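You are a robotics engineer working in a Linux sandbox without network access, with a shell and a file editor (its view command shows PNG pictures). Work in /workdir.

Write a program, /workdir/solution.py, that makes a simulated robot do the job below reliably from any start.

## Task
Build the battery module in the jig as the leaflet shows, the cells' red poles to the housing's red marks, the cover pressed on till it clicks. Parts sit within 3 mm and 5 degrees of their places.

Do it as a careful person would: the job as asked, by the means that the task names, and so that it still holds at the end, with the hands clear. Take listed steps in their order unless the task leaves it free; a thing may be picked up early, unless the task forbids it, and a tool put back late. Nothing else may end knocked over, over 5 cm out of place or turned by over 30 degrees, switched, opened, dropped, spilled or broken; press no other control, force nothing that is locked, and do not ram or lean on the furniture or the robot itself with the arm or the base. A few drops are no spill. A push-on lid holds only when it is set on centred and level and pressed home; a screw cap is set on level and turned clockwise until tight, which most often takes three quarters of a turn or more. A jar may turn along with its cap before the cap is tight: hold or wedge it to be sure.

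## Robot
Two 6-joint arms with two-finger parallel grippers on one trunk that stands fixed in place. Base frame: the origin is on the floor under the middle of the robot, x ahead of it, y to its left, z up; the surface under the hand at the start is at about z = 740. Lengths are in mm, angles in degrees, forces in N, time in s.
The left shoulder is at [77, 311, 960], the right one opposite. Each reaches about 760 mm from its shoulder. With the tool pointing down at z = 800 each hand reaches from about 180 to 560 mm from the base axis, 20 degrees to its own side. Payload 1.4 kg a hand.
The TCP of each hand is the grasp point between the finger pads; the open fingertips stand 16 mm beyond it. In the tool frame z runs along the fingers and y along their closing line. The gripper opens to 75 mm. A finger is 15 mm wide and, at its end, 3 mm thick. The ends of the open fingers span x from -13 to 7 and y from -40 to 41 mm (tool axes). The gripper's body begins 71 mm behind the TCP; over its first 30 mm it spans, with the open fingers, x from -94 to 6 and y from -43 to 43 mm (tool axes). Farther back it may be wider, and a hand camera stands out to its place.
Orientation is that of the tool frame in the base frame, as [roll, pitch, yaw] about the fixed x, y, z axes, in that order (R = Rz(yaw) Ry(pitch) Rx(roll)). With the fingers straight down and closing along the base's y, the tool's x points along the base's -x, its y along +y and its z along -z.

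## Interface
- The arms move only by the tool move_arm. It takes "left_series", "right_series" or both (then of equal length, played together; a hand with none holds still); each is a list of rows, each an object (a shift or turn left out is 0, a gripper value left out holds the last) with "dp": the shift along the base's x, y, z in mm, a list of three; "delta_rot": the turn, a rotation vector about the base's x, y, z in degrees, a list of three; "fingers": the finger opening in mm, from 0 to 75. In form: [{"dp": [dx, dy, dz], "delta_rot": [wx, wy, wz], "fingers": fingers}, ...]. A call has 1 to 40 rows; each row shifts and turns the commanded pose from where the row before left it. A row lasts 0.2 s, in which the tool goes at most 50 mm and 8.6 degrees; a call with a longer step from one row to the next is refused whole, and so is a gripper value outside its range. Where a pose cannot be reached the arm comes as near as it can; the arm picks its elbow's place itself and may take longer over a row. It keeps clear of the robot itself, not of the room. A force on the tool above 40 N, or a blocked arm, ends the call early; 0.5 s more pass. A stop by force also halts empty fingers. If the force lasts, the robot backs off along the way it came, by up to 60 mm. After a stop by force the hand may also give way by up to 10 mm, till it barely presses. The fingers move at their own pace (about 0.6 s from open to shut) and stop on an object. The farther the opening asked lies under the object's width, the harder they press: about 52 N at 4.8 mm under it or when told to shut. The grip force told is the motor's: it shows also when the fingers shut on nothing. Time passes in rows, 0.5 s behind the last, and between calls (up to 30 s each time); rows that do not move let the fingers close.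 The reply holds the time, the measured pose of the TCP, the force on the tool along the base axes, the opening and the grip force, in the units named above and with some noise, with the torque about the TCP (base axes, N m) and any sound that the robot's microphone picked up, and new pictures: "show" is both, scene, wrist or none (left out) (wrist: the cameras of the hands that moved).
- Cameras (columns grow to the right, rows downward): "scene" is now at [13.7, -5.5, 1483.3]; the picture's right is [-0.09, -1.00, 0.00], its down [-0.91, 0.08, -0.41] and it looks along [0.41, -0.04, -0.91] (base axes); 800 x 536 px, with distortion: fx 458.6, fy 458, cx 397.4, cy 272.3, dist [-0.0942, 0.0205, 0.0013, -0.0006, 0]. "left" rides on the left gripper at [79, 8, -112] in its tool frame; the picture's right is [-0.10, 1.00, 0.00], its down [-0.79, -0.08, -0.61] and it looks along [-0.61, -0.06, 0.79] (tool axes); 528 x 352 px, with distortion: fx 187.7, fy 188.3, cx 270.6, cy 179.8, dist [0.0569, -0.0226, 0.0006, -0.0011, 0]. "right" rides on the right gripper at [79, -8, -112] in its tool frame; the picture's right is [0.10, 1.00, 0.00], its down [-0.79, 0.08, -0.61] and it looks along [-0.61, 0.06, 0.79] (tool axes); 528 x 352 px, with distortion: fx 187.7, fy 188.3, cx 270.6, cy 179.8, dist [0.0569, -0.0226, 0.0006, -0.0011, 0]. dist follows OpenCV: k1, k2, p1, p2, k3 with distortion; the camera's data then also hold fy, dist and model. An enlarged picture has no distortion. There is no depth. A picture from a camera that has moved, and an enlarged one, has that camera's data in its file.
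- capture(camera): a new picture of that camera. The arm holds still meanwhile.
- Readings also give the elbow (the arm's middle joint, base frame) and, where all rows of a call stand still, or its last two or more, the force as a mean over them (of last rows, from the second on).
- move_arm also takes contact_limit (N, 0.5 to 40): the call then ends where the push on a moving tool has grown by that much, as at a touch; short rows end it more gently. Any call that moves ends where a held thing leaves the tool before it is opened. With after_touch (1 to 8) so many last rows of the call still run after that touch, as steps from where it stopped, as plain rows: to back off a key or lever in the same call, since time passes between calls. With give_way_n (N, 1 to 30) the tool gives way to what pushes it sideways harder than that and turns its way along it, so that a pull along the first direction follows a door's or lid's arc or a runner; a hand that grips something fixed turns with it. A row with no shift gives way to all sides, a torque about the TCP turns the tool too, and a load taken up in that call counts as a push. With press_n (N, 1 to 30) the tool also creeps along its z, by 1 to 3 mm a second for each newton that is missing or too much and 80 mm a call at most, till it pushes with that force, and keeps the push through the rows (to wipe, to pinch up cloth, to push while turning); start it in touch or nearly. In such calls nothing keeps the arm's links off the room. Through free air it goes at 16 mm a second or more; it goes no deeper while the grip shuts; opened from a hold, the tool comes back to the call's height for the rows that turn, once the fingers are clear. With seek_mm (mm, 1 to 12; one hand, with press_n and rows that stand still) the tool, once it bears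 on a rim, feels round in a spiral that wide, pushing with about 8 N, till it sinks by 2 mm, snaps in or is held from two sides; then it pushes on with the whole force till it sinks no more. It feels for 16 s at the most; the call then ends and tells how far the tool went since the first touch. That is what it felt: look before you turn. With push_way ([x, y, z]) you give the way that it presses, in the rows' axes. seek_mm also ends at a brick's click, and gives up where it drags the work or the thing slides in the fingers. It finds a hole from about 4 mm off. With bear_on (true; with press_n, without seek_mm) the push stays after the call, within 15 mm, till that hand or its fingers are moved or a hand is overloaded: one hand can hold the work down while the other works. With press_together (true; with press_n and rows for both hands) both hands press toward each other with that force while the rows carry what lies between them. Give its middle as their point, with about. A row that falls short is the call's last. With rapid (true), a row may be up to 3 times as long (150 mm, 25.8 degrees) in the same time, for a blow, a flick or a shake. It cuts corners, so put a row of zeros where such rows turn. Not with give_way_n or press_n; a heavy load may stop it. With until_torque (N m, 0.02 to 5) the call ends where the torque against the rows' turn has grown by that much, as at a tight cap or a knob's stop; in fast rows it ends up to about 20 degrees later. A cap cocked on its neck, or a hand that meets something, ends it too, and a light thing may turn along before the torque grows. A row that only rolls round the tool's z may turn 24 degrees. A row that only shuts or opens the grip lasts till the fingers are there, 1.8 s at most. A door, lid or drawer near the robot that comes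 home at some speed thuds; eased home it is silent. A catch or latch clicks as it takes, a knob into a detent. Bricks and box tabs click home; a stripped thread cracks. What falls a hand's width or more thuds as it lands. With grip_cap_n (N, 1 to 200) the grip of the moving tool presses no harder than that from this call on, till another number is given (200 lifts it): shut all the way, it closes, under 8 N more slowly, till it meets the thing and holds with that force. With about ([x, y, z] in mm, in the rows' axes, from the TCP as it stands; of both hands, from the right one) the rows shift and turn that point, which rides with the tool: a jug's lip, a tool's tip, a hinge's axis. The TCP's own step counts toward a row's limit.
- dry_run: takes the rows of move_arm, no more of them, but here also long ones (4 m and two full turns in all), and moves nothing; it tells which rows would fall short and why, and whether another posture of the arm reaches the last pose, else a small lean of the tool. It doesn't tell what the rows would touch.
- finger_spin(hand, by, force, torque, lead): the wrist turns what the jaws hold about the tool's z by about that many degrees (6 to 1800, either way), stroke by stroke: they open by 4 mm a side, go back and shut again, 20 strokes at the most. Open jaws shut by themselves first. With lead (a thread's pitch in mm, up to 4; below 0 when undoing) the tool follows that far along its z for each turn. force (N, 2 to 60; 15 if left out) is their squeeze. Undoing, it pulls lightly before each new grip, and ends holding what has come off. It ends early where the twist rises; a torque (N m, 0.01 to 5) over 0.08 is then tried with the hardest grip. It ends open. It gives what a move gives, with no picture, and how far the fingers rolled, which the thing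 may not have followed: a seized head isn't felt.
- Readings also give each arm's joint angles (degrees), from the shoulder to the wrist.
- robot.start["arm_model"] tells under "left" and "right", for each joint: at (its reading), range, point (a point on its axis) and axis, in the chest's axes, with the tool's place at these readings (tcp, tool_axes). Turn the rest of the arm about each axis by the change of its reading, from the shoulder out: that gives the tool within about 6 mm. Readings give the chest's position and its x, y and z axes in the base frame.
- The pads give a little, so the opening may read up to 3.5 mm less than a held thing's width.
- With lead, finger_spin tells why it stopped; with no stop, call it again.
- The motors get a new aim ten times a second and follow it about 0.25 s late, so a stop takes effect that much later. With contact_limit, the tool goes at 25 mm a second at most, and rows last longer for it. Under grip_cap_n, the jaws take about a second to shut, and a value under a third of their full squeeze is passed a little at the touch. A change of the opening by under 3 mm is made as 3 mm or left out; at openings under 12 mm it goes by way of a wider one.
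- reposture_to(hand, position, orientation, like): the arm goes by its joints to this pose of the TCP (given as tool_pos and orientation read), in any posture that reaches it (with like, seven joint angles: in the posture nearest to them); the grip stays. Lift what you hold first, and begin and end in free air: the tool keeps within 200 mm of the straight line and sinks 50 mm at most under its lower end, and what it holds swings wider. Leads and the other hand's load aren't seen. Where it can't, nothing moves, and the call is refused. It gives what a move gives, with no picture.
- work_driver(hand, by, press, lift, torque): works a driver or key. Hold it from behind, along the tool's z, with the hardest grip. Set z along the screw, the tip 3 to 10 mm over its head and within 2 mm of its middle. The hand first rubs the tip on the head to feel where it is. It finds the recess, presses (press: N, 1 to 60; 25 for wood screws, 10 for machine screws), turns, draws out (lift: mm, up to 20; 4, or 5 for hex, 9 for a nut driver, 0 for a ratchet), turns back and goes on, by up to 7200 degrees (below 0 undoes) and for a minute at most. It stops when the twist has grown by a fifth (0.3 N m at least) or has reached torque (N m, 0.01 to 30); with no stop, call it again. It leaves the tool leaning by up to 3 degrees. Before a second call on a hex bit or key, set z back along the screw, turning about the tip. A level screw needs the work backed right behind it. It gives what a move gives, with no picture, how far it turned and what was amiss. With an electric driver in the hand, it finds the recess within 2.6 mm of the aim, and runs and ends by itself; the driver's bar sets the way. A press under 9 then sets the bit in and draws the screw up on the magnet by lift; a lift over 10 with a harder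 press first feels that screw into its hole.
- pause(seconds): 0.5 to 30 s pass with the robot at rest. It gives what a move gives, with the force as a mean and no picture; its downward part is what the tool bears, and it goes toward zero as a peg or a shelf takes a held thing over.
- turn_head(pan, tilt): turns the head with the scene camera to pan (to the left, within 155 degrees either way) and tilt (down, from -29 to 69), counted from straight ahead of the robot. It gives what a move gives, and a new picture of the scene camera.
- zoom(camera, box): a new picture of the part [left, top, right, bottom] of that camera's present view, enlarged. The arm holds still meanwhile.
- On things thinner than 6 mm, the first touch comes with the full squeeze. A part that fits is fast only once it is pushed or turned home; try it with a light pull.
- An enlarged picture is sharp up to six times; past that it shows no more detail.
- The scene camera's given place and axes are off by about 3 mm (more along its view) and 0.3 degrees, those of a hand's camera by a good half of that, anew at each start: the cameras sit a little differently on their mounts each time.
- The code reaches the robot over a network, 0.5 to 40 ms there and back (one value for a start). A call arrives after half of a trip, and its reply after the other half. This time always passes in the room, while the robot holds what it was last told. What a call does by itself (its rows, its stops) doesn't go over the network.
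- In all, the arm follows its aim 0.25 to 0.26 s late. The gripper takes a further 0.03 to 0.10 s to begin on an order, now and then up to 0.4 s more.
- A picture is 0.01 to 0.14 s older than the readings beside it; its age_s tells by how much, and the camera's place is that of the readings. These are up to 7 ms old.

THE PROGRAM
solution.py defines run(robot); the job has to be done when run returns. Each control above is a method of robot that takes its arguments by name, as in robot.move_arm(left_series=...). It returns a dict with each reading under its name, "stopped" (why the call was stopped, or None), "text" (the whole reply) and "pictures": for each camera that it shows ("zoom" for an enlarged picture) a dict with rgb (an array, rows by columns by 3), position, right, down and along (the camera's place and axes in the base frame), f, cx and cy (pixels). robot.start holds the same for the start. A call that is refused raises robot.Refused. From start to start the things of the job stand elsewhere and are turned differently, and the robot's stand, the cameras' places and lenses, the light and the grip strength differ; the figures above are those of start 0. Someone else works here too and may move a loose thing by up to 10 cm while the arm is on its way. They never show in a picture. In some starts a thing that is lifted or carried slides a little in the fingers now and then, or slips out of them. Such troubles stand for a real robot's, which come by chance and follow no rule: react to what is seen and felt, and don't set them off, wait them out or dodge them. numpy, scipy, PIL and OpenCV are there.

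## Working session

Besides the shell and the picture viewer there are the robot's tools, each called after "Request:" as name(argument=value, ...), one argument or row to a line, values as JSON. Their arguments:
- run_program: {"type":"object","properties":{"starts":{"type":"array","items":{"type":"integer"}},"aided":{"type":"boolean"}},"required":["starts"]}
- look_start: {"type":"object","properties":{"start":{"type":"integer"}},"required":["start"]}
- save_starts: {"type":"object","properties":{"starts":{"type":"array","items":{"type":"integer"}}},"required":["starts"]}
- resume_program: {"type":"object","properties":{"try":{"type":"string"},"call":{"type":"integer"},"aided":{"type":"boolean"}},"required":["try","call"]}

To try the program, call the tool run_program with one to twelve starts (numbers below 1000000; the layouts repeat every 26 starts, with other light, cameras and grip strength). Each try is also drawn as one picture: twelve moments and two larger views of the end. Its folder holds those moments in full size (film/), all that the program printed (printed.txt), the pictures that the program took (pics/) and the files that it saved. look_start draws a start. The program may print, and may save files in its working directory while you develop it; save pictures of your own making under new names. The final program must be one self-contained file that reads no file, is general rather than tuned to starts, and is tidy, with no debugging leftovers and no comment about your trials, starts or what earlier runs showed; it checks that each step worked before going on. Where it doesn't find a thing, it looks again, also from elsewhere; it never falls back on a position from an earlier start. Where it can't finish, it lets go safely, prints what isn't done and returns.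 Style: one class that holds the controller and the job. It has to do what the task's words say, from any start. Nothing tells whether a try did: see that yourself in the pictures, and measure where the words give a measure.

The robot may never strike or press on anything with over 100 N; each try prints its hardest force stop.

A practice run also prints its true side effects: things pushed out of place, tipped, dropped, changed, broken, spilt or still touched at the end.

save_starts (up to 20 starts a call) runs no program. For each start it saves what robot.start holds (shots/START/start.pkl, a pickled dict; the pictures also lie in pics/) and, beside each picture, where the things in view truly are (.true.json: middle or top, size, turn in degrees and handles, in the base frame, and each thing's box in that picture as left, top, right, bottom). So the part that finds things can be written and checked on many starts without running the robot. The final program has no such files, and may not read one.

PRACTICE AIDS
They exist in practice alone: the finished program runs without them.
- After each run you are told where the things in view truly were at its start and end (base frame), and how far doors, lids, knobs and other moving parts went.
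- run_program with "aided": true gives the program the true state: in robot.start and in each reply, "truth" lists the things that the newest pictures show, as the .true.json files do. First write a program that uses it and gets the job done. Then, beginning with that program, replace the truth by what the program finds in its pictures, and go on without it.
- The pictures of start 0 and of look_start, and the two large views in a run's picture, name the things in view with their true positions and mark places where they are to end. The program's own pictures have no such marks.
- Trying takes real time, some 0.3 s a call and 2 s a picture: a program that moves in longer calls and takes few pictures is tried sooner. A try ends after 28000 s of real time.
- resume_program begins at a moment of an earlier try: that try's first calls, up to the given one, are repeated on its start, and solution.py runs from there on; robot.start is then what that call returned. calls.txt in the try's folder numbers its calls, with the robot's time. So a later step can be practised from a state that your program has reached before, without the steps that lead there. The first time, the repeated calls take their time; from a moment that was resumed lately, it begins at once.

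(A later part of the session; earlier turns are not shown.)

View /workdir/pics/a.png

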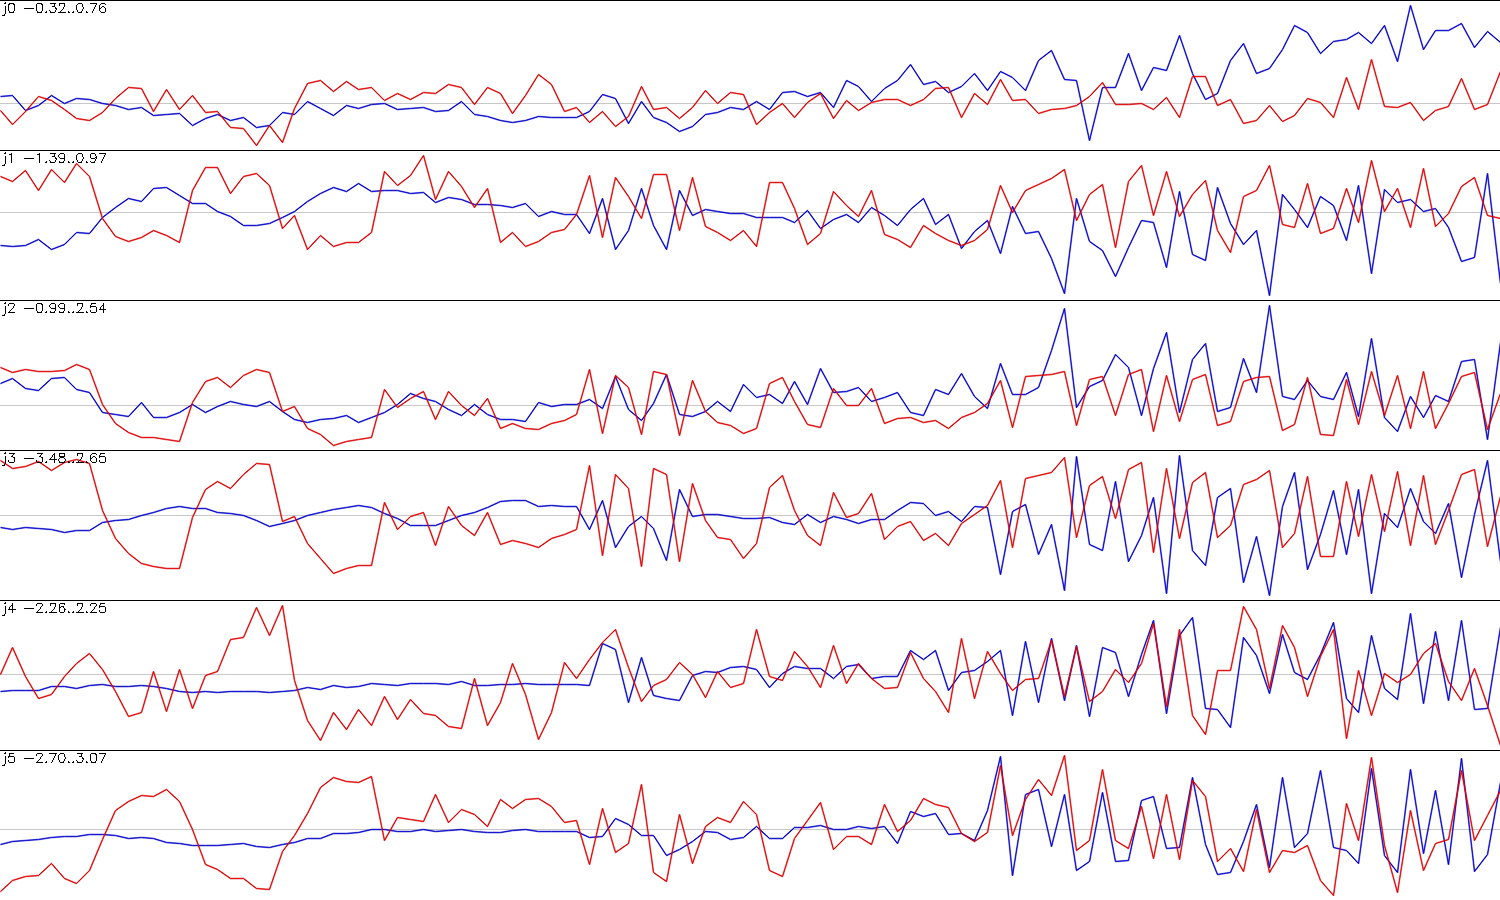

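```bash
cd /workdir && ls -la . src dev && cat src/a_geom.py
```

```text
.:
total 44
drwxr-xr-x  8 agent agent 4096 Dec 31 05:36 .
drwxr-xr-x 22 root  root  4096 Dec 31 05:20 ..
drwxr-xr-x  2 agent agent 4096 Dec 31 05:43 dev
drwxr-xr-x  2 agent agent 4096 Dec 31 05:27 pics
drwxr-xr-x 10 agent agent 4096 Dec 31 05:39 runs
drwxr-xr-x 22 agent agent 4096 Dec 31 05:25 shots
-rw-r--r--  1 agent agent 5548 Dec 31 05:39 solution.py
drwxr-xr-x  2 agent agent 4096 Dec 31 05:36 src
drwxr-xr-x  3 agent agent 4096 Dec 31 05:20 start0
-rw-r--r--  1 agent agent  614 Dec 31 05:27 tile.py

dev:
total 932
drwxr-xr-x 2 agent agent   4096 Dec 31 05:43 .
drwxr-xr-x 8 agent agent   4096 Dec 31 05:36 ..
-rw-r--r-- 1 agent agent 209433 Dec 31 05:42 arm7.pkl
-rw-r--r-- 1 agent agent 209433 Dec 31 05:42 arm7_0.pkl
-rw-r--r-- 1 agent agent 209433 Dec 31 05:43 arm7_3.pkl
-rw-r--r-- 1 agent agent 209433 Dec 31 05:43 arm7_7.pkl
-rw-r--r-- 1 agent agent   4451 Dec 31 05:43 base.py
-rw-r--r-- 1 agent agent   4169 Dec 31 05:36 bundle.py
-rw-r--r-- 1 agent agent  19522 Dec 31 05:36 cams.pkl
-rw-r--r-- 1 agent agent   3870 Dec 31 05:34 meas.py
-rw-r--r-- 1 agent agent    282 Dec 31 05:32 mock.py
-rw-r--r-- 1 agent agent   4921 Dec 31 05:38 params.json
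-rw-r--r-- 1 agent agent    664 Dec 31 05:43 plot.py
-rw-r--r-- 1 agent agent   5564 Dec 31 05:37 pmodels.py
-rw-r--r-- 1 agent agent    743 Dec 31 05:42 sheet.py
-rw-r--r-- 1 agent agent   1269 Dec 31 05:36 t1.py
-rw-r--r-- 1 agent agent   1457 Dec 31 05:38 t2.py
-rw-r--r-- 1 agent agent    536 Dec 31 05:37 t3.py
-rw-r--r-- 1 agent agent   2321 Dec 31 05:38 t4.py
-rw-r--r-- 1 agent agent   1113 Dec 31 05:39 t5.py
-rw-r--r-- 1 agent agent    944 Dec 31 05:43 t6.py

src:
total 32
drwxr-xr-x 2 agent agent  4096 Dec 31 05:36 .
drwxr-xr-x 8 agent agent  4096 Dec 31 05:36 ..
-rw-r--r-- 1 agent agent  5080 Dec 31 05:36 a_geom.py
-rw-r--r-- 1 agent agent 13201 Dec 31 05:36 c_vision.py
"""Builds the four-cell battery module in its jig.

The arms' readings are too coarse for these fits, so every grasp and every insertion is steered by
pictures: solid models of the parts are fitted to the edges that the cameras show.
Lengths are in mm and angles in degrees; a pose is a 4 x 4 matrix.
"""
from itertools import product
from types import SimpleNamespace as Record

import cv2
import numpy as np
from scipy.spatial import ConvexHull
from scipy.spatial.transform import Rotation

BENCH_Z = 740.0
UP = np.array([0.0, 0.0, 1.0])


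# ---------------------------------------------------------------------------------------- poses

def unit(v):
    return v / np.maximum(np.linalg.norm(v, axis=-1, keepdims=True), 1e-9)


def pose_of(shift=(0, 0, 0), turn=(0, 0, 0)):
    pose = np.eye(4)
    pose[:3, :3] = Rotation.from_rotvec(np.array(turn, float), degrees=True).as_matrix()
    pose[:3, 3] = shift
    return pose


def at(x=0.0, y=0.0, z=0.0, yaw=0.0):
    return pose_of((x, y, z), (0, 0, yaw))


def inverse(pose):
    return np.linalg.inv(pose)


def apply(pose, points):
    return np.asarray(points, float) @ pose[:3, :3].T + pose[:3, 3]


def turn_of(pose):
    return Rotation.from_matrix(pose[:3, :3]).as_rotvec(degrees=True)


def twist_of(pose):
    return np.r_[pose[:3, 3], turn_of(pose)]


def yaw_of(pose):
    return np.degrees(np.arctan2(-pose[0, 1], pose[1, 1]))


def tilt_of(pose):
    return np.degrees(np.arccos(np.clip(pose[2, 2], -1, 1)))


def wrap(angle, period=360.0):
    return (angle + period / 2) % period - period / 2


def difference(goal, pose):
    """The shift and the turn, along the base's axes, that take pose to goal."""
    return np.r_[goal[:3, 3] - pose[:3, 3], turn_of(goal @ inverse(pose))]


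def moved(pose, step):
    out = pose_of(turn=step[3:]) @ pose
    out[:3, 3] = pose[:3, 3] + step[:3]
    return out


def tool_pose(position, yaw=0.0, tilt=0.0):
    """Fingers down, tilted about their closing line so that they point away from the hand's camera."""
    return at(*position, yaw) @ pose_of(turn=(0, 180 - tilt, 0))


# --------------------------------------------------------------------------------- solid models

def solid(points, colour, holes=()):
    """A convex solid, with upright round holes (x, y, radius). Without a colour it only hides things."""
    points = np.array(points, float)
    hull = ConvexHull(points)
    normals = hull.equations[:, :3]
    edges, sides = [], []
    for i, (corners, others) in enumerate(zip(hull.simplices, hull.neighbors)):
        for k, j in enumerate(others):
            if i < j and normals[i] @ normals[j] < 0.9999:
                edges.append(np.delete(corners, k))
                sides.append((normals[i], normals[j]))
    top, bottom = points[:, 2].max(), points[:, 2].min()
    for (x, y, radius), (z, sign) in product(holes, ((top, 1), (bottom, -1))):
        rim = ring(x, y, radius, z, 40)
        for k, corner in enumerate(rim):
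            edges.append((len(points) + k, len(points) + (k + 1) % len(rim)))
            sides.append((sign * UP, unit((x, y, z) - corner)))
        points = np.vstack([points, rim])
    return Record(points=points, edges=np.array(edges), sides=np.array(sides), holes=holes,
                  planes=np.unique(hull.equations.round(5), axis=0),
                  colour=np.array(colour if colour else [np.nan] * 3, float))


def ring(x, y, radius, z, corners=20):
    angle = np.arange(corners) * 2 * np.pi / corners
    return np.c_[x + radius * np.cos(angle), y + radius * np.sin(angle), np.full(corners, z)]


def post(x, y, profile, colour):
    """An upright round solid; the profile lists (radius, z)."""
    return solid(np.vstack([ring(x, y, radius, z) for radius, z in profile]), colour)


def block(xs, ys, zs, colour, bevel=0.0, holes=()):
    """A box between the given limits; a single number stands for minus and plus that much."""
    limits = np.array([sorted(v) if np.ndim(v) else (-v, v) for v in (xs, ys, zs)], float)
    corners = np.array(list(product(*limits)))
    if bevel:
        inward = np.sign(limits.mean(1) - corners) * bevel
        corners = np.vstack([corners + inward * (1 - axis) for axis in np.eye(3)])
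    return solid(corners, colour, holes)


def around(middle, half):
    return middle - half, middle + half


def model_of(solids):
    first = np.cumsum([0] + [len(s.points) for s in solids])
    return Record(solids=solids, first=first[:-1], points=np.vstack([s.points for s in solids]),
                  edges=np.vstack([s.edges + n for s, n in zip(solids, first)]),
                  sides=np.vstack([s.sides for s in solids]))


def body_of(name, model=None, pose=None, parent=None):
    """A model, or a bare frame, whose pose is counted from its parent's."""
    return Record(name=name, model=model, pose=np.eye(4) if pose is None else pose, parent=parent)


def world(body):
    return body.pose if body.parent is None else world(body.parent) @ body.pose


def rides_on(body, carrier):
    return body is not None and (body is carrier or rides_on(body.parent, carrier))
```

```bash
cd /workdir && cat src/c_vision.py
```

```text
# ------------------------------------------------------------------ fitting models to pictures

def view_of(picture, camera):
    """An enlarged (undistorted) picture together with the body that stands for its camera."""
    rgb = picture["rgb"].astype(np.float32)
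    return Record(rgb=cv2.GaussianBlur(rgb, (0, 0), 0.8), camera=camera, f=picture["f"],
                  centre=np.array([picture["cx"], picture["cy"]]) - 0.5, size=np.array(rgb.shape[1::-1]))


def camera_pose(picture):
    pose = np.eye(4)
    axes = np.array([picture["right"], picture["down"], picture["along"]], float).T
    pose[:3, :3] = Rotation.from_matrix(axes).as_matrix()
    pose[:3, 3] = picture["position"]
    return pose


def to_camera(view, body):
    return inverse(world(view.camera)) @ world(body)


def project(view, points):
    return view.f * points[..., :2] / np.maximum(points[..., 2:], 1.0) + view.centre


def rays_through(view, pixels):
    return np.c_[(pixels - view.centre) / view.f, np.ones(len(pixels))]


def hit_solid(part, origin, rays):
    """Where rays enter a solid (inf where they miss it), and the surface's normal there."""
    slope = rays @ part.planes[:, :3].T + 1e-12
    crossing = -(part.planes[:, :3] @ origin + part.planes[:, 3]) / slope
    entries = np.where(slope < 0, crossing, -np.inf)
    enter, leave = entries.max(1), np.where(slope > 0, crossing, np.inf).min(1)
    normal = part.planes[entries.argmax(1), :3]
    for x, y, radius in part.holes:
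        start, flat = origin[:2] - (x, y), rays[:, :2]
        a, b = (flat ** 2).sum(1) + 1e-12, flat @ start
        root = np.sqrt(np.maximum(b * b - a * (start @ start - radius ** 2), 0))
        inside = np.abs(enter * a + b) < root
        enter = np.where(inside, (root - b) / a, enter)
        normal[inside] = -UP
    return np.where((enter < leave) & (enter > 0), enter, np.inf), normal


def render(view, scene, pixels):
    """The depth and the colour that the models give at these pixels; nan where it isn't known."""
    rays = rays_through(view, pixels)
    camera = world(view.camera)
    depth = np.full(len(rays), np.inf)
    on_mat = unit(rays) @ camera[2, :3] < -0.2
    colour = np.where(on_mat[:, None], MAT, np.nan)
    u, v = pixels.T.copy()
    for body in scene:
        pose = to_camera(view, body)
        corners = project(view, apply(pose, body.model.points))
        low = np.minimum.reduceat(corners, body.model.first)
        high = np.maximum.reduceat(corners, body.model.first)
        origin, upward = inverse(pose)[:3, 3], world(body)[2, :3]
        for k in np.flatnonzero((high > 0).all(1) & (low < view.size).all(1)):
            near = np.flatnonzero((u > low[k, 0]) & (u < high[k, 0]) & (v > low[k, 1]) & (v < high[k, 1]))
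            if len(near):
                part = body.model.solids[k]
                distance, normal = hit_solid(part, origin, rays[near] @ pose[:3, :3])
                front = distance < depth[near]
                depth[near[front]] = distance[front]
                colour[near[front]] = np.outer(np.maximum(0.68 + 0.32 * normal[front] @ upward, 0.55), part.colour)
    return depth, colour


def edge_points(view, body, spacing):
    """Points spaced along those edges of a body that are outlines or clear creases in this view."""
    model, pose = body.model, to_camera(view, body)
    ends = model.points[model.edges]
    facing = np.einsum("nij,nj->ni", model.sides, inverse(pose)[:3, 3] - ends[:, 0]) > 0
    sharp = (model.sides[:, 0] * model.sides[:, 1]).sum(1) < 0.35
    pixels = project(view, apply(pose, ends))
    shown = (pixels.max(1) > 0).all(1) & (pixels.min(1) < view.size).all(1)
    chosen = np.flatnonzero(shown & ((facing.sum(1) == 1) | (facing.all(1) & sharp)))
    length = np.minimum(np.linalg.norm(pixels[chosen, 1] - pixels[chosen, 0], axis=1), 1500)
    reach = np.r_[0, np.cumsum(np.minimum(length, np.sqrt(60 * length)))]
    marks = np.arange(spacing / 2, reach[-1], spacing)
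    index = np.searchsorted(reach, marks) - 1
    share = 0.06 + 0.88 * (marks - reach[index]) / (reach[index + 1] - reach[index])
    edge = chosen[index]
    along = ends[edge, 1] - ends[edge, 0]
    return ends[edge, 0] + share[:, None] * along, unit(along), edge


def sample_edges(view, bodies, scene, spacing=5.0):
    """The edge points of these bodies that ought to show, each with the colour step expected across it."""
    found = [edge_points(view, body, spacing) for body in bodies]
    local, along, edge = (np.concatenate(column) for column in zip(*found))
    owner = np.repeat(np.arange(len(bodies)), [len(f[0]) for f in found])
    points = place_samples(view, bodies, owner, local)
    pixel = project(view, points)
    tangent = unit(project(view, place_samples(view, bodies, owner, local + 0.1 * along)) - pixel)
    normal = tangent[:, ::-1] * (1, -1)
    keep = np.flatnonzero((pixel > 4).all(1) & (pixel < view.size - 5).all(1) & (points[:, 2] > 20))
    probes = pixel[keep, None] + np.array([-2.0, -0.2, 0.2, 2.0])[:, None] * normal[keep, None]
    depth, colour = render(view, scene, probes.reshape(-1, 2))
    depth, colour = depth.reshape(-1, 4), colour.reshape(-1, 4, 3)
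    own, wide = colour[:, 2] - colour[:, 1], colour[:, 3] - colour[:, 0]
    contrast = np.linalg.norm(wide, axis=1)
    good = ((depth[:, 1:3].min(1) > points[keep, 2] - 0.8) & (contrast > 14)
            & (np.linalg.norm(own - wide, axis=1) < 0.45 * contrast))
    keep = keep[good]
    _, group, count = np.unique(owner[keep] * 100000 + edge[keep], return_inverse=True, return_counts=True)
    noise = np.hypot(0.35, 0.1 * view.f / points[keep, 2])
    return Record(view=view, bodies=bodies, owner=owner[keep], local=local[keep], edge=edge[keep], pixel=pixel[keep],
                  normal=normal[keep], step=wide[good], noise=noise,
                  weight=np.minimum(1, 4 / count[group]) * np.minimum(1, contrast[good] / 60))


def place_samples(view, bodies, owner, local):
    poses = np.array([to_camera(view, body) for body in bodies])[owner]
    return np.einsum("nij,nj->ni", poses[:, :3, :3], local) + poses[:, :3, 3]


def match_edges(samples, reach):
    """Looks across each edge point for the three likeliest colour steps; sets their offsets in pixels."""
    samples.offsets = np.full((len(samples.pixel), 3), np.inf)
    if not len(samples.pixel):
        return
    steps = np.arange(-int(reach) - 2, int(reach) + 3)
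    line = samples.pixel[:, None] + steps[:, None] * samples.normal[:, None]
    aside = samples.normal[:, None, ::-1] * (1, -1)
    profile = np.mean([cv2.remap(samples.view.rgb, (line + k * aside).astype(np.float32), None, cv2.INTER_LINEAR,
                                 borderMode=cv2.BORDER_REPLICATE) for k in (-1.2, 0, 1.2)], axis=0)
    slope = (profile[:, 2:] - profile[:, :-2]) / 2
    rise = np.einsum("nkc,nc->nk", slope, unit(samples.step))
    before, here, after = rise[:, :-2], rise[:, 1:-1], rise[:, 2:]
    least = np.maximum(1.5, 0.04 * np.linalg.norm(samples.step, axis=1))[:, None]
    peak = (here > before) & (here >= after) & (here > least) & (here > 0.7 * np.linalg.norm(slope[:, 1:-1], axis=2))
    strength = np.where(peak, here, 0)
    peak &= strength > 0.45 * strength.max(1, keepdims=True)
    offset = steps[2:-2] + 0.5 * (after - before) / np.maximum(2 * here - before - after, 1e-6)
    samples.offsets = np.take_along_axis(np.where(peak, offset, np.inf), np.argsort(-strength, axis=1)[:, :3], 1)


def best_shift(samples, reach, turns=(0,)):
    """Slides and turns all edge points over the picture; gives the best score and where they then lie."""
    if len(samples.pixel) < 10:
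        return 0.0, samples.pixel
    extent = np.ptp(samples.pixel, axis=0).max()
    scale = max(1.0, min(reach / 12, extent / 50))
    small = cv2.resize(samples.view.rgb, None, fx=1 / scale, fy=1 / scale, interpolation=cv2.INTER_AREA)
    small = cv2.GaussianBlur(small, (0, 0), 0.7)
    slope = np.concatenate([np.gradient(small, axis=1), np.gradient(small, axis=0)], axis=2)
    slope /= np.sqrt((slope ** 2).sum(2, keepdims=True) + 64)
    span = int(reach / scale) + 1
    margin = span + 30
    slope = np.pad(slope, ((margin, margin), (margin, margin), (0, 0)))
    some = slice(None, None, len(samples.pixel) // 300 + 1)
    weight = np.minimum(1, np.linalg.norm(samples.step[some], axis=1) / 60)
    middle, best = samples.pixel.mean(0), (0.0, samples.pixel)
    for turn in turns:
        spin = at(yaw=turn)[:2, :2].T
        pixel = (samples.pixel - middle) @ spin + middle
        wanted = (samples.normal[some] @ spin)[:, :, None] * unit(samples.step[some])[:, None]
        corner = np.round((pixel[some] + 0.5) / scale - 0.5).astype(int) + margin - span
        corner = np.clip(corner, 0, np.array(slope.shape[1::-1]) - 2 * span - 1)
        score = np.zeros((2 * span + 1, 2 * span + 1), np.float32)
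        for (u, v), want, share in zip(corner, wanted.reshape(-1, 6).astype(np.float32), weight / weight.sum()):
            score += share * np.maximum(slope[v:v + 2 * span + 1, u:u + 2 * span + 1] @ want, 0) ** 3
        if score.max() > best[0]:
            v, u = np.unravel_index(score.argmax(), score.shape)
            best = (float(score.max()), pixel + (np.array([u, v]) - span) * scale)
    return best


def misfit(samples):
    """Each edge point in the camera's frame, and how far off the nearest matched step lies, in pixels."""
    points = place_samples(samples.view, samples.bodies, samples.owner, samples.local)
    gaps = samples.offsets - ((project(samples.view, points) - samples.pixel) * samples.normal).sum(1)[:, None]
    return points, np.clip(gaps[np.arange(len(gaps)), np.abs(gaps).argmin(1)], -1e4, 1e4)


def sensitivity(samples, points, bodies):
    """How the edge points move across their edges when each body is shifted or turned in its own frame."""
    view = samples.view
    pull = np.c_[samples.normal, -(samples.normal * points[:, :2]).sum(1) / points[:, 2]] * view.f / points[:, 2:]
    columns = []
    for body in bodies:
        sign = np.array([int(rides_on(b, body)) - int(rides_on(view.camera, body)) for b in samples.bodies])
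        pose = to_camera(view, body)
        way = pull @ pose[:3, :3] * sign[samples.owner, None]
        columns += [way, np.radians(np.cross(apply(inverse(pose), points), way))]
    return np.hstack(columns)


def loose(body, shift, turn, mean=None):
    """Marks a body's pose as unknown: it lies about this far (mm, degrees; each 1 or 3 values) from mean."""
    spread = np.r_[np.broadcast_to(shift, 3), np.broadcast_to(turn, 3)]
    return Record(body=body, mean=body.pose.copy() if mean is None else mean, firmness=np.diag(spread ** -2.0))


def adjust(sample_sets, unknowns, slacks):
    """Robust Gauss-Newton steps on the unknown poses; a slack is the misfit in pixels still taken in."""
    for slack in slacks:
        matrix, vector = np.zeros((6 * len(unknowns),) * 2), np.zeros(6 * len(unknowns))
        for k, unknown in enumerate(unknowns):
            own = slice(6 * k, 6 * k + 6)
            matrix[own, own] = unknown.firmness
            vector[own] = unknown.firmness @ twist_of(inverse(unknown.body.pose) @ unknown.mean)
        for samples in sample_sets:
            points, gap = misfit(samples)
            rows = sensitivity(samples, points, [u.body for u in unknowns])
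            noise = np.hypot(samples.noise, slack / 3)
            weight = samples.weight * np.maximum(0, 1 - (gap / (3.5 * noise)) ** 2) ** 2 / noise ** 2
            matrix += rows.T @ (rows * weight[:, None])
            vector += rows.T @ (gap * weight)
        covariance = np.linalg.inv(matrix)
        for k, (unknown, step) in enumerate(zip(unknowns, (covariance @ vector).reshape(-1, 6))):
            unknown.body.pose = unknown.body.pose @ pose_of(step[:3], step[3:])
            unknown.covariance = covariance[6 * k:6 * k + 6, 6 * k:6 * k + 6]


def snap(view, bodies, scene, unknowns, reach, turns=(0,)):
    """Coarse fit: moves the unknown poses so that the bodies lie where they match the picture best."""
    samples = sample_edges(view, bodies, scene)
    score, pixel = best_shift(samples, reach, turns)
    samples.offsets = ((pixel - samples.pixel) * samples.normal).sum(1)[:, None]
    samples.weight = samples.weight * (reach / 3) ** 2
    adjust([samples], unknowns, [3 * reach] * 3)
    return score


def refine(views, bodies, scene, unknowns, reaches=(12, 6, 3)):
    """Fine fit. Sets on each body how many of its edge points ought to show and the share that were found."""
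    for reach in reaches:
        sample_sets = [sample_edges(view, bodies, scene) for view in views]
        for samples in sample_sets:
            match_edges(samples, reach)
        adjust(sample_sets, unknowns, reach * np.array([1.2, 0.8, 0.5, 0.35]))
    owner = np.concatenate([s.owner for s in sample_sets])
    clear = np.concatenate([np.linalg.norm(s.step, axis=1) > 45 for s in sample_sets])
    found = np.concatenate([np.abs(misfit(s)[1]) < 2.5 * s.noise for s in sample_sets])
    for k, body in enumerate(bodies):
        body.shown = int((clear & (owner == k)).sum())
        body.support = (found & clear & (owner == k)).sum() / max(body.shown, 1)
    return sample_sets
```

```bash
cd /workdir && cat dev/pmodels.py dev/params.json dev/base.py
```

```text
MAT=(58,130,92)
METAL,DARK,BLACK,RED,YELLOW,WHITE=(165,165,168),(58,60,64),(36,36,36),(185,38,38),(205,190,20),(205,205,195)
BLUE,GREY,ORANGE,COPPER,GREEN,GOLD,BEIGE,TRAY=(32,92,175),(172,176,180),(225,108,28),(130,62,28),(25,100,55),(180,145,65),(200,195,160),(82,86,90)
def screws(x,y,r,h):
    return [s for a,b in product((-x,x),(-y,y)) for s in (post(a,b,[(r,0),(r,h-.8),(r-.8,h)],(150,150,148)),post(a,b,[(1.7,h),(1.7,h+.1)],BLACK))]
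D={}
D['jig']=dict(x=57.5,y=87.5,b=1.2,l0=-54.2,l1=-43.4,ly=35,sx=50,sy=80,sh=2,bx0=33,bx1=40,by0=59,by1=66,bh=12,bb=1,bl=19,bm=45)
def jig(x,y,b,l0,l1,ly,sx,sy,sh,bx0,bx1,by0,by1,bh,bb,bl,bm):
    S=[block(x,y,(-8,0),METAL,b),block((l0,l1),ly,(0,.1),YELLOW)]+screws(sx,sy,3.5,sh)
    for i,j in product((-1,1),(-1,1)):
        S+=[block((i*bl,i*bx1),(j*by0,j*by1),(0,bh),DARK,bb),block((i*bx0,i*bx1),(j*bm,j*by0),(0,bh),DARK,bb)]
    return S
D['housing']=dict(x=32,xi=28,y=58,yi=52.5,wx=27.5,h=102,fh=45,cy=2.5,cz=5,cx=2,cfz=4,rh=17,rw=1.5,mz=31,mh=8.3,p=27,fl=4,co=2,cyo=2)
def housing(x,xi,y,yi,wx,h,fh,cy,cz,cx,cfz,rh,rw,mz,mh,p,fl,co,cyo):
    S=[block(xi,yi,(0,fl),(22,22,24))]
    for s in (-1,1):
        S.append(solid([(a,s*b,c) for a in (-wx,wx) for b,c in ((y,0),(y,h-co),(y-cyo,h),(yi+cy,h),(yi,h-cz),(yi,0))],DARK))
        S.append(solid([(s*a,b,c) for b in (-y,y) for a,c in ((x,0),(x,fh),(xi+cx,fh),(xi,fh-cfz),(xi,0))],DARK))
    for k in (-1,0,1): S.append(block(xi,around(k*p,rw),(fl,rh),(36,36,38)))
    for k in range(4):
        c=(1.5-k)*p
        S.append(block((-x-.2,-x),around(c,5.2),around(mz,1.2),(270,270,270)))
        if k%2==0: S+=[block((-x-.1,-x),around(c,mh),around(mz,mh),(225,50,50)),block((-x-.2,-x),around(c,1.2),around(mz,5.2),(270,270,270))]
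    return S
D['cell']=dict(x=27,y=11,h=72,lx=26,ly=10,lh=.2,px=17,pw=5.8,ph=2,r=3.5,r2=2.3,c=2,top=85,vr=4.2)
def cell(x,y,h,lx,ly,lh,px,pw,ph,r,r2,c,top,vr):
    S=[block(x,y,(0,h),BLUE),block(lx,ly,(h-1,h+lh),METAL),post(0,0,[(vr,h),(vr,h+lh+.1)],(120,120,115))]
    for s,col in ((-1,RED),(1,BLACK)):
        S+=[block(around(s*px,pw),pw,(h,h+ph),col),post(s*px,0,[(r,h+ph),(r,top-c),(r2,top)],(190,190,192))]
    return S
D['separator']=dict(x=26.5,y=1.8,h=58)
def separator(x,y,h): return [block(x,y,(0,h),BEIGE)]
D['rack']=dict(x=39.5,y=70,b=1.2,sx=32,sy=62,sh=2,p=45,bx=21.5,b0=2.6,b1=8,bh=14,bb=1)
def rack(x,y,b,sx,sy,sh,p,bx,b0,b1,bh,bb):
    return [block(x,y,(-8,0),METAL,b)]+screws(sx,sy,3.5,sh)+[block(bx,(k*p+s*b0,k*p+s*b1),(0,bh),BLACK,bb) for k in (-1,0,1) for s in (-1,1)]
D['tray']=dict(x=51.5,y=115,b=1.2,sx=44,sy=107,sh=2,rx=24,ry=50,rw=6,rl=40,rh=7)
def tray(x,y,b,sx,sy,sh,rx,ry,rw,rl,rh):
    return [block(x,y,(-8,0),TRAY,b),block(around(rx,rw),around(ry,rl),(0,rh),(28,28,28))]+screws(sx,sy,3.5,sh)
D['frame']=dict(x=28,xi=25,y=51,t=3,h=12,h0=10.2,h1=23.8,hw=6.8,p=27,py=36,r=2,top=11,b=.5)
def frame(x,xi,y,t,h,h0,h1,hw,p,py,r,top,b):
    S=[block(h0,y,(0,t),WHITE)]
    E=[-y]+[(k-1.5)*p+s*hw for k in range(4) for s in (-1,1)]+[y]
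    S+=[block(h1,E[k:k+2],(0,t),WHITE) for k in range(0,10,2)]
    for s in (-1,1):
        S+=[block((s*h1,s*x),y,(0,t),WHITE),block((s*xi,s*x),y,(t-b,h),WHITE,b),post(0,s*py,[(r,t),(r,top-1.7),(.3,top)],WHITE)]
    return S
D['board']=dict(x=7.8,y=42,t=1.6,py=36,r=2.8,cx=6,c0=4.5,c1=27.5,top=14,b=1,ix=4,iy=9,k0=-3.5,k1=-12.3,kx=4.5,kh=1.4,s0=-20.5,sp=3.6,sx=4)
def board(x,y,t,py,r,cx,c0,c1,top,b,ix,iy,k0,k1,kx,kh,s0,sp,sx):
    S=[block(x,y,(0,t),GREEN,holes=[(0,py,r),(0,-py,r)]),block(cx,(c0,c1),(t,top),(225,225,225),b),block(ix,around((c0+c1)/2,iy),(top,top+.1),BLACK),block(kx,(k0,k1),(t,t+kh),BLACK)]
    S+=[block(around(s*sx,1.4),around(s0-k*sp,.9),(t,t+.8),BLACK if k%2 else GOLD) for s in (-1,1) for k in (-1,0,1,2)]
    return S
D['bar']=dict(x=7,y=20.7,t=3,r=4.5,py=13.5,kx=6.5,ky=6,top=18,b=2,k0=3)
def bar(x,y,t,r,py,kx,ky,top,b,k0):
    return [block(x,y,(0,t),COPPER,holes=[(0,py,r),(0,-py,r)]),block(kx,ky,(k0,top),ORANGE,b)]
D['red']=D['black']=dict(r=7,r2=5.5,c=2,h=32.5,g=4,k=2)
def pillar(col,r,r2,c,h,g,k):
    return [post(0,0,[(r,0),(r,h-c),(r2,h)],col),post(0,0,[(g,h),(g,h+.3)],GOLD),post(0,0,[(k,h),(k,h+.4)],BLACK)]
def red(**k): return pillar(RED,**k)
def black(**k): return pillar(BLACK,**k)
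D['cover']=dict(x=32,xi=29,y=61.5,h=63,t=3,px=-17,py=40.5,r=8.5,R=12,kx=5,kw=10,kl=22,top=74,b=2,l0=-10,l1=46,lz0=16,lz1=52,ty=-35,tw=14,tz0=20,tz1=45,sp=3.3,sw=.7,sl=18,ah=14)
def cover(x,xi,y,h,t,px,py,r,R,kx,kw,kl,top,b,l0,l1,lz0,lz1,ty,tw,tz0,tz1,sp,sw,sl,ah):
    S=[block(x,y,(h-t,h),GREY,holes=[(px,py,r),(px,-py,r)]),block(around(kx,kw),kl,(h,top),GREY,b)]
    for s,col in ((1,RED),(-1,BLACK)):
        S+=[block((s*xi,s*x),y,(0,h-t),GREY),block(xi,(s*(y-3),s*y),(h-ah,h-t),GREY),solid(np.vstack([ring(px,s*py,R,z) for z in (h,h+.1)]),col,[(px,s*py,r)])]
    S+=[block(around(kx+(k-1.5)*sp,sw),sl,(top,top+.1),BLACK) for k in range(4)]
    S+=[block((-x-.1,-x),(l0,l1),(lz0,lz1),(225,232,225)),solid([(a,b,c) for a in (-x-.2,-x) for b,c in ((ty-tw,tz0),(ty+tw,tz0),(ty,tz1))],BLACK)]
    return S

D['finger']=dict(zt=16,xt0=-4,xt1=6,t0=3,zk=-8,xk0=-24,xk1=6,t1=6,zb=-52,xb0=-62,xb1=6,t2=24,y0=0,y1=0,y2=3,zm=-30,xm0=-42,tm=13,ym=1)
def finger(zt,xt0,xt1,t0,zk,xk0,xk1,t1,zb,xb0,xb1,t2,y0,y1,y2,zm,xm0,tm,ym,side=1):
    st=[(zt,xt0,xt1,y0,t0),(zk,xk0,xk1,y1,t1),(zm,xm0,(xk1+xb1)/2,ym,tm),(zb,xb0,xb1,y2,t2),(-75,-94,xb1,y2,t2+3)]
    return [solid([(x,side*y,z) for z,a,b,c,d in st[k:k+2] for x in (a,b) for y in (c,d)],(45,45,45) if k<3 else None) for k in range(4)]
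D['fingerm']=D['finger']
def fingerm(**k): return finger(side=-1,**k)
{"jig": {"x": 57.8883528911325, "y": 87.88697959643206, "b": 1.572940675602718, "l0": -54.721994141484146, "l1": -43.97136702924892, "ly": 34.83101276998761, "sx": 49.95315997136368, "sy": 79.99925943191886, "sh": 1.282671433659327, "bx0": 33.04167456006722, "bx1": 40.32368831827454, "by0": 59.09701724605594, "by1": 66.42285386029748, "bh": 11.714004740206788, "bb": 1.0249948651630465, "bl": 18.633241489012477, "bm": 44.93145333530067}, "housing": {"x": 32.00656918221216, "xi": 27.7601295358969, "y": 57.941215437222986, "yi": 51.91820570554342, "wx": 27.410728573810196, "h": 101.4866881287066, "fh": 43.64405644427374, "cy": 2.9, "cz": 1.1643258607438958, "cx": 1.1333353857131827, "cfz": 1.1455446164042173, "rh": 15.450916380051256, "rw": 1.4013381920074652, "mz": 31.510263659477395, "mh": 8.143783103719292, "p": 27.00243654980707, "fl": 5.131887597586003, "co": 1.2489860105495447, "cyo": 2.9}, "cell": {"x": 27.071771197393407, "y": 11.023720608438829, "h": 71.16835121565113, "lx": 26.057132511099, "ly": 10.05937966282259, "lh": 0.5751487844636993, "px": 17.032278493013415, "pw": 5.9260293238878425, "ph": 3.181913726412874, "r": 3.359195996157276, "r2": 1.608679396256972, "c": 1.0722425799347466, "top": 85.134667192488, "vr": 3.978173729707912}, "separator": {"x": 26.574776705500614, "y": 1.8028639335506051, "h": 56.93398983945579}, "rack": {"x": 40.25113057720568, "y": 69.96828505779321, "b": 1.6477432694763001, "sx": 31.99982509587463, "sy": 61.88735588803438, "sh": 1.5850713406346884, "p": 44.91352950502844, "bx": 22.10686016367128, "b0": 2.2145089645414644, "b1": 8.245924210706665, "bh": 14.207171157985435, "bb": 1.310407735999535}, "tray": {"x": 51.77154089174885, "y": 114.9235849399892, "b": 1.465790720243402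, "sx": 44.04300933141188, "sy": 107.02498799203693, "sh": 1.517018094006331, "rx": 22.208662813863942, "ry": 48.74901914826518, "rw": 5.532635361877379, "rl": 38.50834930276294, "rh": 7}, "frame": {"x": 28.10189681686489, "xi": 25.148488545572512, "y": 50.99114877529305, "t": 2.89435692867654, "h": 12.012999878337798, "h0": 10.09595916879929, "h1": 23.906223934068453, "hw": 6.926158668127578, "p": 26.979059180804924, "py": 35.97721991065082, "r": 1.9638256074962561, "top": 10.625186936613867, "b": 0.7987146693581239}, "board": {"x": 7.7153016547980195, "y": 41.921317273810054, "t": 1.122759053678239, "py": 35.95155828439958, "r": 2.6956186764335044, "cx": 6.543067111006246, "c0": 4.965237893676784, "c1": 27.074355304460575, "top": 13.253394778555066, "b": 0.8939151699555262, "ix": 3.968049002238363, "iy": 8.98435442380219, "k0": -3.4654645408094003, "k1": -12.499818405755672, "kx": 4.510202091692537, "kh": 1.2838133463256831, "s0": -20.571012944144904, "sp": 3.60371163866297, "sx": 4.006119966165014}, "bar": {"x": 6.684713924732785, "y": 20.390557184738118, "t": 2.698970841247231, "r": 4.3066943120643275, "py": 13.529796825259114, "kx": 6.811308052203752, "ky": 5.535127241878195, "top": 18.030270343363252, "b": 2.0534043226592136, "k0": 2.919659684026392}, "red": {"r": 6.787297447345401, "r2": 4.953294357292242, "c": 1.8151605403263469, "h": 33.299345040982246, "g": 4.055447418422274, "k": 2.005313540865729}, "black": {"r": 6.787297447345401, "r2": 4.953294357292242, "c": 1.8151605403263469, "h": 33.299345040982246, "g": 4.055447418422274, "k": 2.005313540865729}, "cover": {"x": 32.06285162213338, "xi": 28.909059197768958, "y": 61.516313405019304, "h": 60.96791590113855, "t": 3, "px": -16.834130214020252, "py": 40.54914245413799, "r": 9.12062167655689, "R": 12.61843446266784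, "kx": 4.151866174926099, "kw": 10.020786605709807, "kl": 22.92531831349159, "top": 73.9743578472792, "b": 1.8528588418660625, "l0": -10.113039225975285, "l1": 45.94565474944206, "lz0": 11.74826718423453, "lz1": 47.7656986866928, "ty": -34.16128456831899, "tw": 12.573483062704156, "tz0": 18.299559898194598, "tz1": 41.400670982157635, "sp": 3.508866944970115, "sw": 0.8774071536283462, "sl": 18.07251468862868, "ah": 13.248630114533562}, "finger": {"zt": 14.584593925769711, "xt0": -5.946530873555307, "xt1": 6.084648906355203, "t0": 2.422023475060322, "zk": -15.564612205292958, "xk0": -28.052894820841644, "xk1": 9.161784170209867, "t1": 5.643169626582144, "zb": -52, "xb0": -59.259671065435036, "xb1": 8.036215791828292, "t2": 22.277227684996546, "y0": 0, "y1": -0.09165180443794424, "y2": 1.8611043581325697, "zm": -30, "xm0": -34.6646232474415, "tm": 11.665515674277815, "ym": -0.4252664640933112}, "fingerm": {"zt": 14.584593925769711, "xt0": -5.946530873555307, "xt1": 6.084648906355203, "t0": 2.422023475060322, "zk": -15.564612205292958, "xk0": -28.052894820841644, "xk1": 9.161784170209867, "t1": 5.643169626582144, "zb": -52, "xb0": -59.259671065435036, "xb1": 8.036215791828292, "t2": 22.277227684996546, "y0": 0, "y1": -0.09165180443794424, "y2": 1.8611043581325697, "zm": -30, "xm0": -34.6646232474415, "tm": 11.665515674277815, "ym": -0.4252664640933112}}import numpy as np, pickle, time, os
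from scipy.spatial.transform import Rotation as Rot
np.set_printoptions(precision=2,suppress=True,linewidth=200)
def down(yaw=0,tilt=0):
    return Rot.from_euler('z',yaw,degrees=True).as_matrix()@Rot.from_euler('y',-tilt,degrees=True).as_matrix()@np.diag([-1.,1,-1])
class Dev:
    def __init__(s,robot):
        s.r=robot; s.last=robot.start; s.log=[]
        s.cmd={h:s.read(h) for h in ('left','right')}
    def read(s,h):
        return np.array(s.last[h+'_tool_pos'],float),Rot.from_euler('xyz',s.last[h+'_orientation'],degrees=True).as_matrix()
    def go(s,h,p,R=None,f=None,step=30,hold=2,quiet=True,**kw):
        p0,R0=s.cmd[h]; R=R0 if R is None else R
        dp=np.array(p,float)-p0; w=Rot.from_matrix(R@R0.T).as_rotvec(degrees=True)
        n=int(max(1,np.ceil(np.linalg.norm(dp)/step),np.ceil(np.linalg.norm(w)/8)))
        rows=[dict(dp=list(dp/n),delta_rot=list(w/n)) for _ in range(n)]+[{'dp':[0,0,0]}]*hold
        if f is not None: rows[0]['fingers']=f
        t=time.time()
        s.last=s.r.move_arm(**{h+'_series':rows},**kw); s.cmd[h]=(np.array(p,float),R)
        if not quiet: s.show(h,time.time()-t)
    def show(s,h,t=0):
        p,R=s.cmd[h]; q,Q=s.read(h)
        print(h[0],s.last['clock'],'cmd',p,'err',q-p,Rot.from_matrix(Q@R.T).as_rotvec(degrees=True),'F',s.last[h+'_ft_force'],'j',s.last[h+'_joint angles'],s.last['stopped'],'%.1f'%t)
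    def pic(s,cam,box=None,tag=''):
        t=time.time()
        r=s.r.capture(camera=cam) if box is None else s.r.zoom(camera=cam,box=[float(b) for b in box])
        p=list(r['pictures'].values())[0]
        s.log.append(dict(cam=cam,tag=tag,pic=p,box=box,read={k:v for k,v in s.last.items() if k not in('pictures','text')},cmd=dict(s.cmd),truth=r.get('truth')))
        if 0: print('pic',len(s.log)-1,cam,tag,p['rgb'].shape,p['f'],p['cx'],p['cy'],'%.1f'%(time.time()-t),list(r.keys()) if len(s.log)<3 else '')
        return p
    def save(s):
        pickle.dump(dict(log=s.log,start={k:v for k,v in s.r.start.items() if k!='pictures'}),open('log.pkl','wb'))
def ik(h,p,R):
    s=1 if h=='right' else -1
    M=np.diag([1,s,1.]); p=M@np.array(p,float); x=M@R[:,0]; z=M@R[:,2]
    w=p-44.2*x-166.2*z-np.array([60,-300,960.])
    q1=np.arctan2(w[1],w[0]); er=np.array([np.cos(q1),np.sin(q1),0]); et=np.array([-er[1],er[0],0])
    pitch=np.arctan2(z@er,z[2])%(2*np.pi)
    side=np.arcsin(z@et)
    r=w@er-20-74*np.sin(pitch); hh=w[2]-74*np.cos(pitch)
    c=(r*r+hh*hh-264**2-252.24**2)/(2*264*252.24)
    if c>1: return None
    e=np.arccos(c); q2=np.arctan2(r,hh)-np.arctan2(252.24*np.sin(e),264+252.24*np.cos(e))
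    q3=e+np.radians(13.76)
    x0=er*np.cos(pitch)-np.array([0,0,1])*np.sin(pitch)
    q6=np.arctan2(np.cross(x0,x)@z,x0@x)
    return np.degrees([q1,q2,q3,pitch-q2-q3,np.pi/2-side,q6])
CAMR={'left':np.array([[-0.0975,0.9952,0],[-0.7905,-0.0775,-0.6075],[-0.6046,-0.0592,0.7943]]).T,'right':np.array([[0.0975,0.9952,0],[-0.7905,0.0775,-0.6075],[-0.6046,0.0592,0.7943]]).T}
CAMP={'left':np.array([79,8,-112.]),'right':np.array([79,-8,-112.])}
def zoomat(d,cam,P,rad,tag='',pad=0):
    P=np.array(P,float)
    if cam=='scene':
        s=d.scene; c=s['position']; R=np.array([s['right'],s['down'],s['along']]).T; W,H=800,536
    else:
        p,Q=d.read(cam); c=p+Q@CAMP[cam]; R=Q@CAMR[cam]; s=d.r.start['pictures'][cam]; W,H=528,352
    v=R.T@(P-c); u=v[:2]/v[2]; r2=u@u; u=u*(1+s['dist'][0]*r2+s['dist'][1]*r2*r2)*s['f']+[s['cx'],s['cy']]
    w=min(W/2,rad/v[2]*s['f']+pad); hh=w*H/W
    u=np.clip(u,[w,hh],[W-w,H-hh])
    return d.pic(cam,[u[0]-w,u[1]-hh,u[0]+w,u[1]+hh],tag)
def goj(d,h,p,R,**kw):
    q=ik(h,p,R); assert q is not None and abs(q[3])<87 and abs(q[5])<117 and q[2]>22,(h,p,q)
    d.go(h,p,R,**kw)
def fk(h,q):
    q=np.radians(q); er=np.array([np.cos(q[0]),np.sin(q[0]),0]); et=np.array([-er[1],er[0],0]); Z=np.array([0,0,1.])
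    d=lambda a: er*np.sin(a)+Z*np.cos(a)
    pitch=q[1]+q[2]+q[3]; z=d(pitch)*np.sin(q[4])+et*np.cos(q[4]); x0=d(pitch+np.pi/2); x=x0*np.cos(q[5])+np.cross(z,x0)*np.sin(q[5])
    p=np.array([60,-300,960.])+20*er+264*d(q[1])+252.24*d(q[1]+q[2]-np.radians(13.76))+74*d(pitch)+166.2*z+44.2*x
    M=np.diag([1,1 if h=='right' else -1,1.]); p,x,z=M@p,M@x,M@z
    return p,np.c_[x,np.cross(z,x),z]
def jac(h,q):
    p,R=fk(h,q); J=[]
    for e in np.eye(6):
        a,B=fk(h,q+e*.01); J.append(np.r_[(a-p)/1000,Rot.from_matrix(B@R.T).as_rotvec()]/np.radians(.01))
    return np.array(J).T
```

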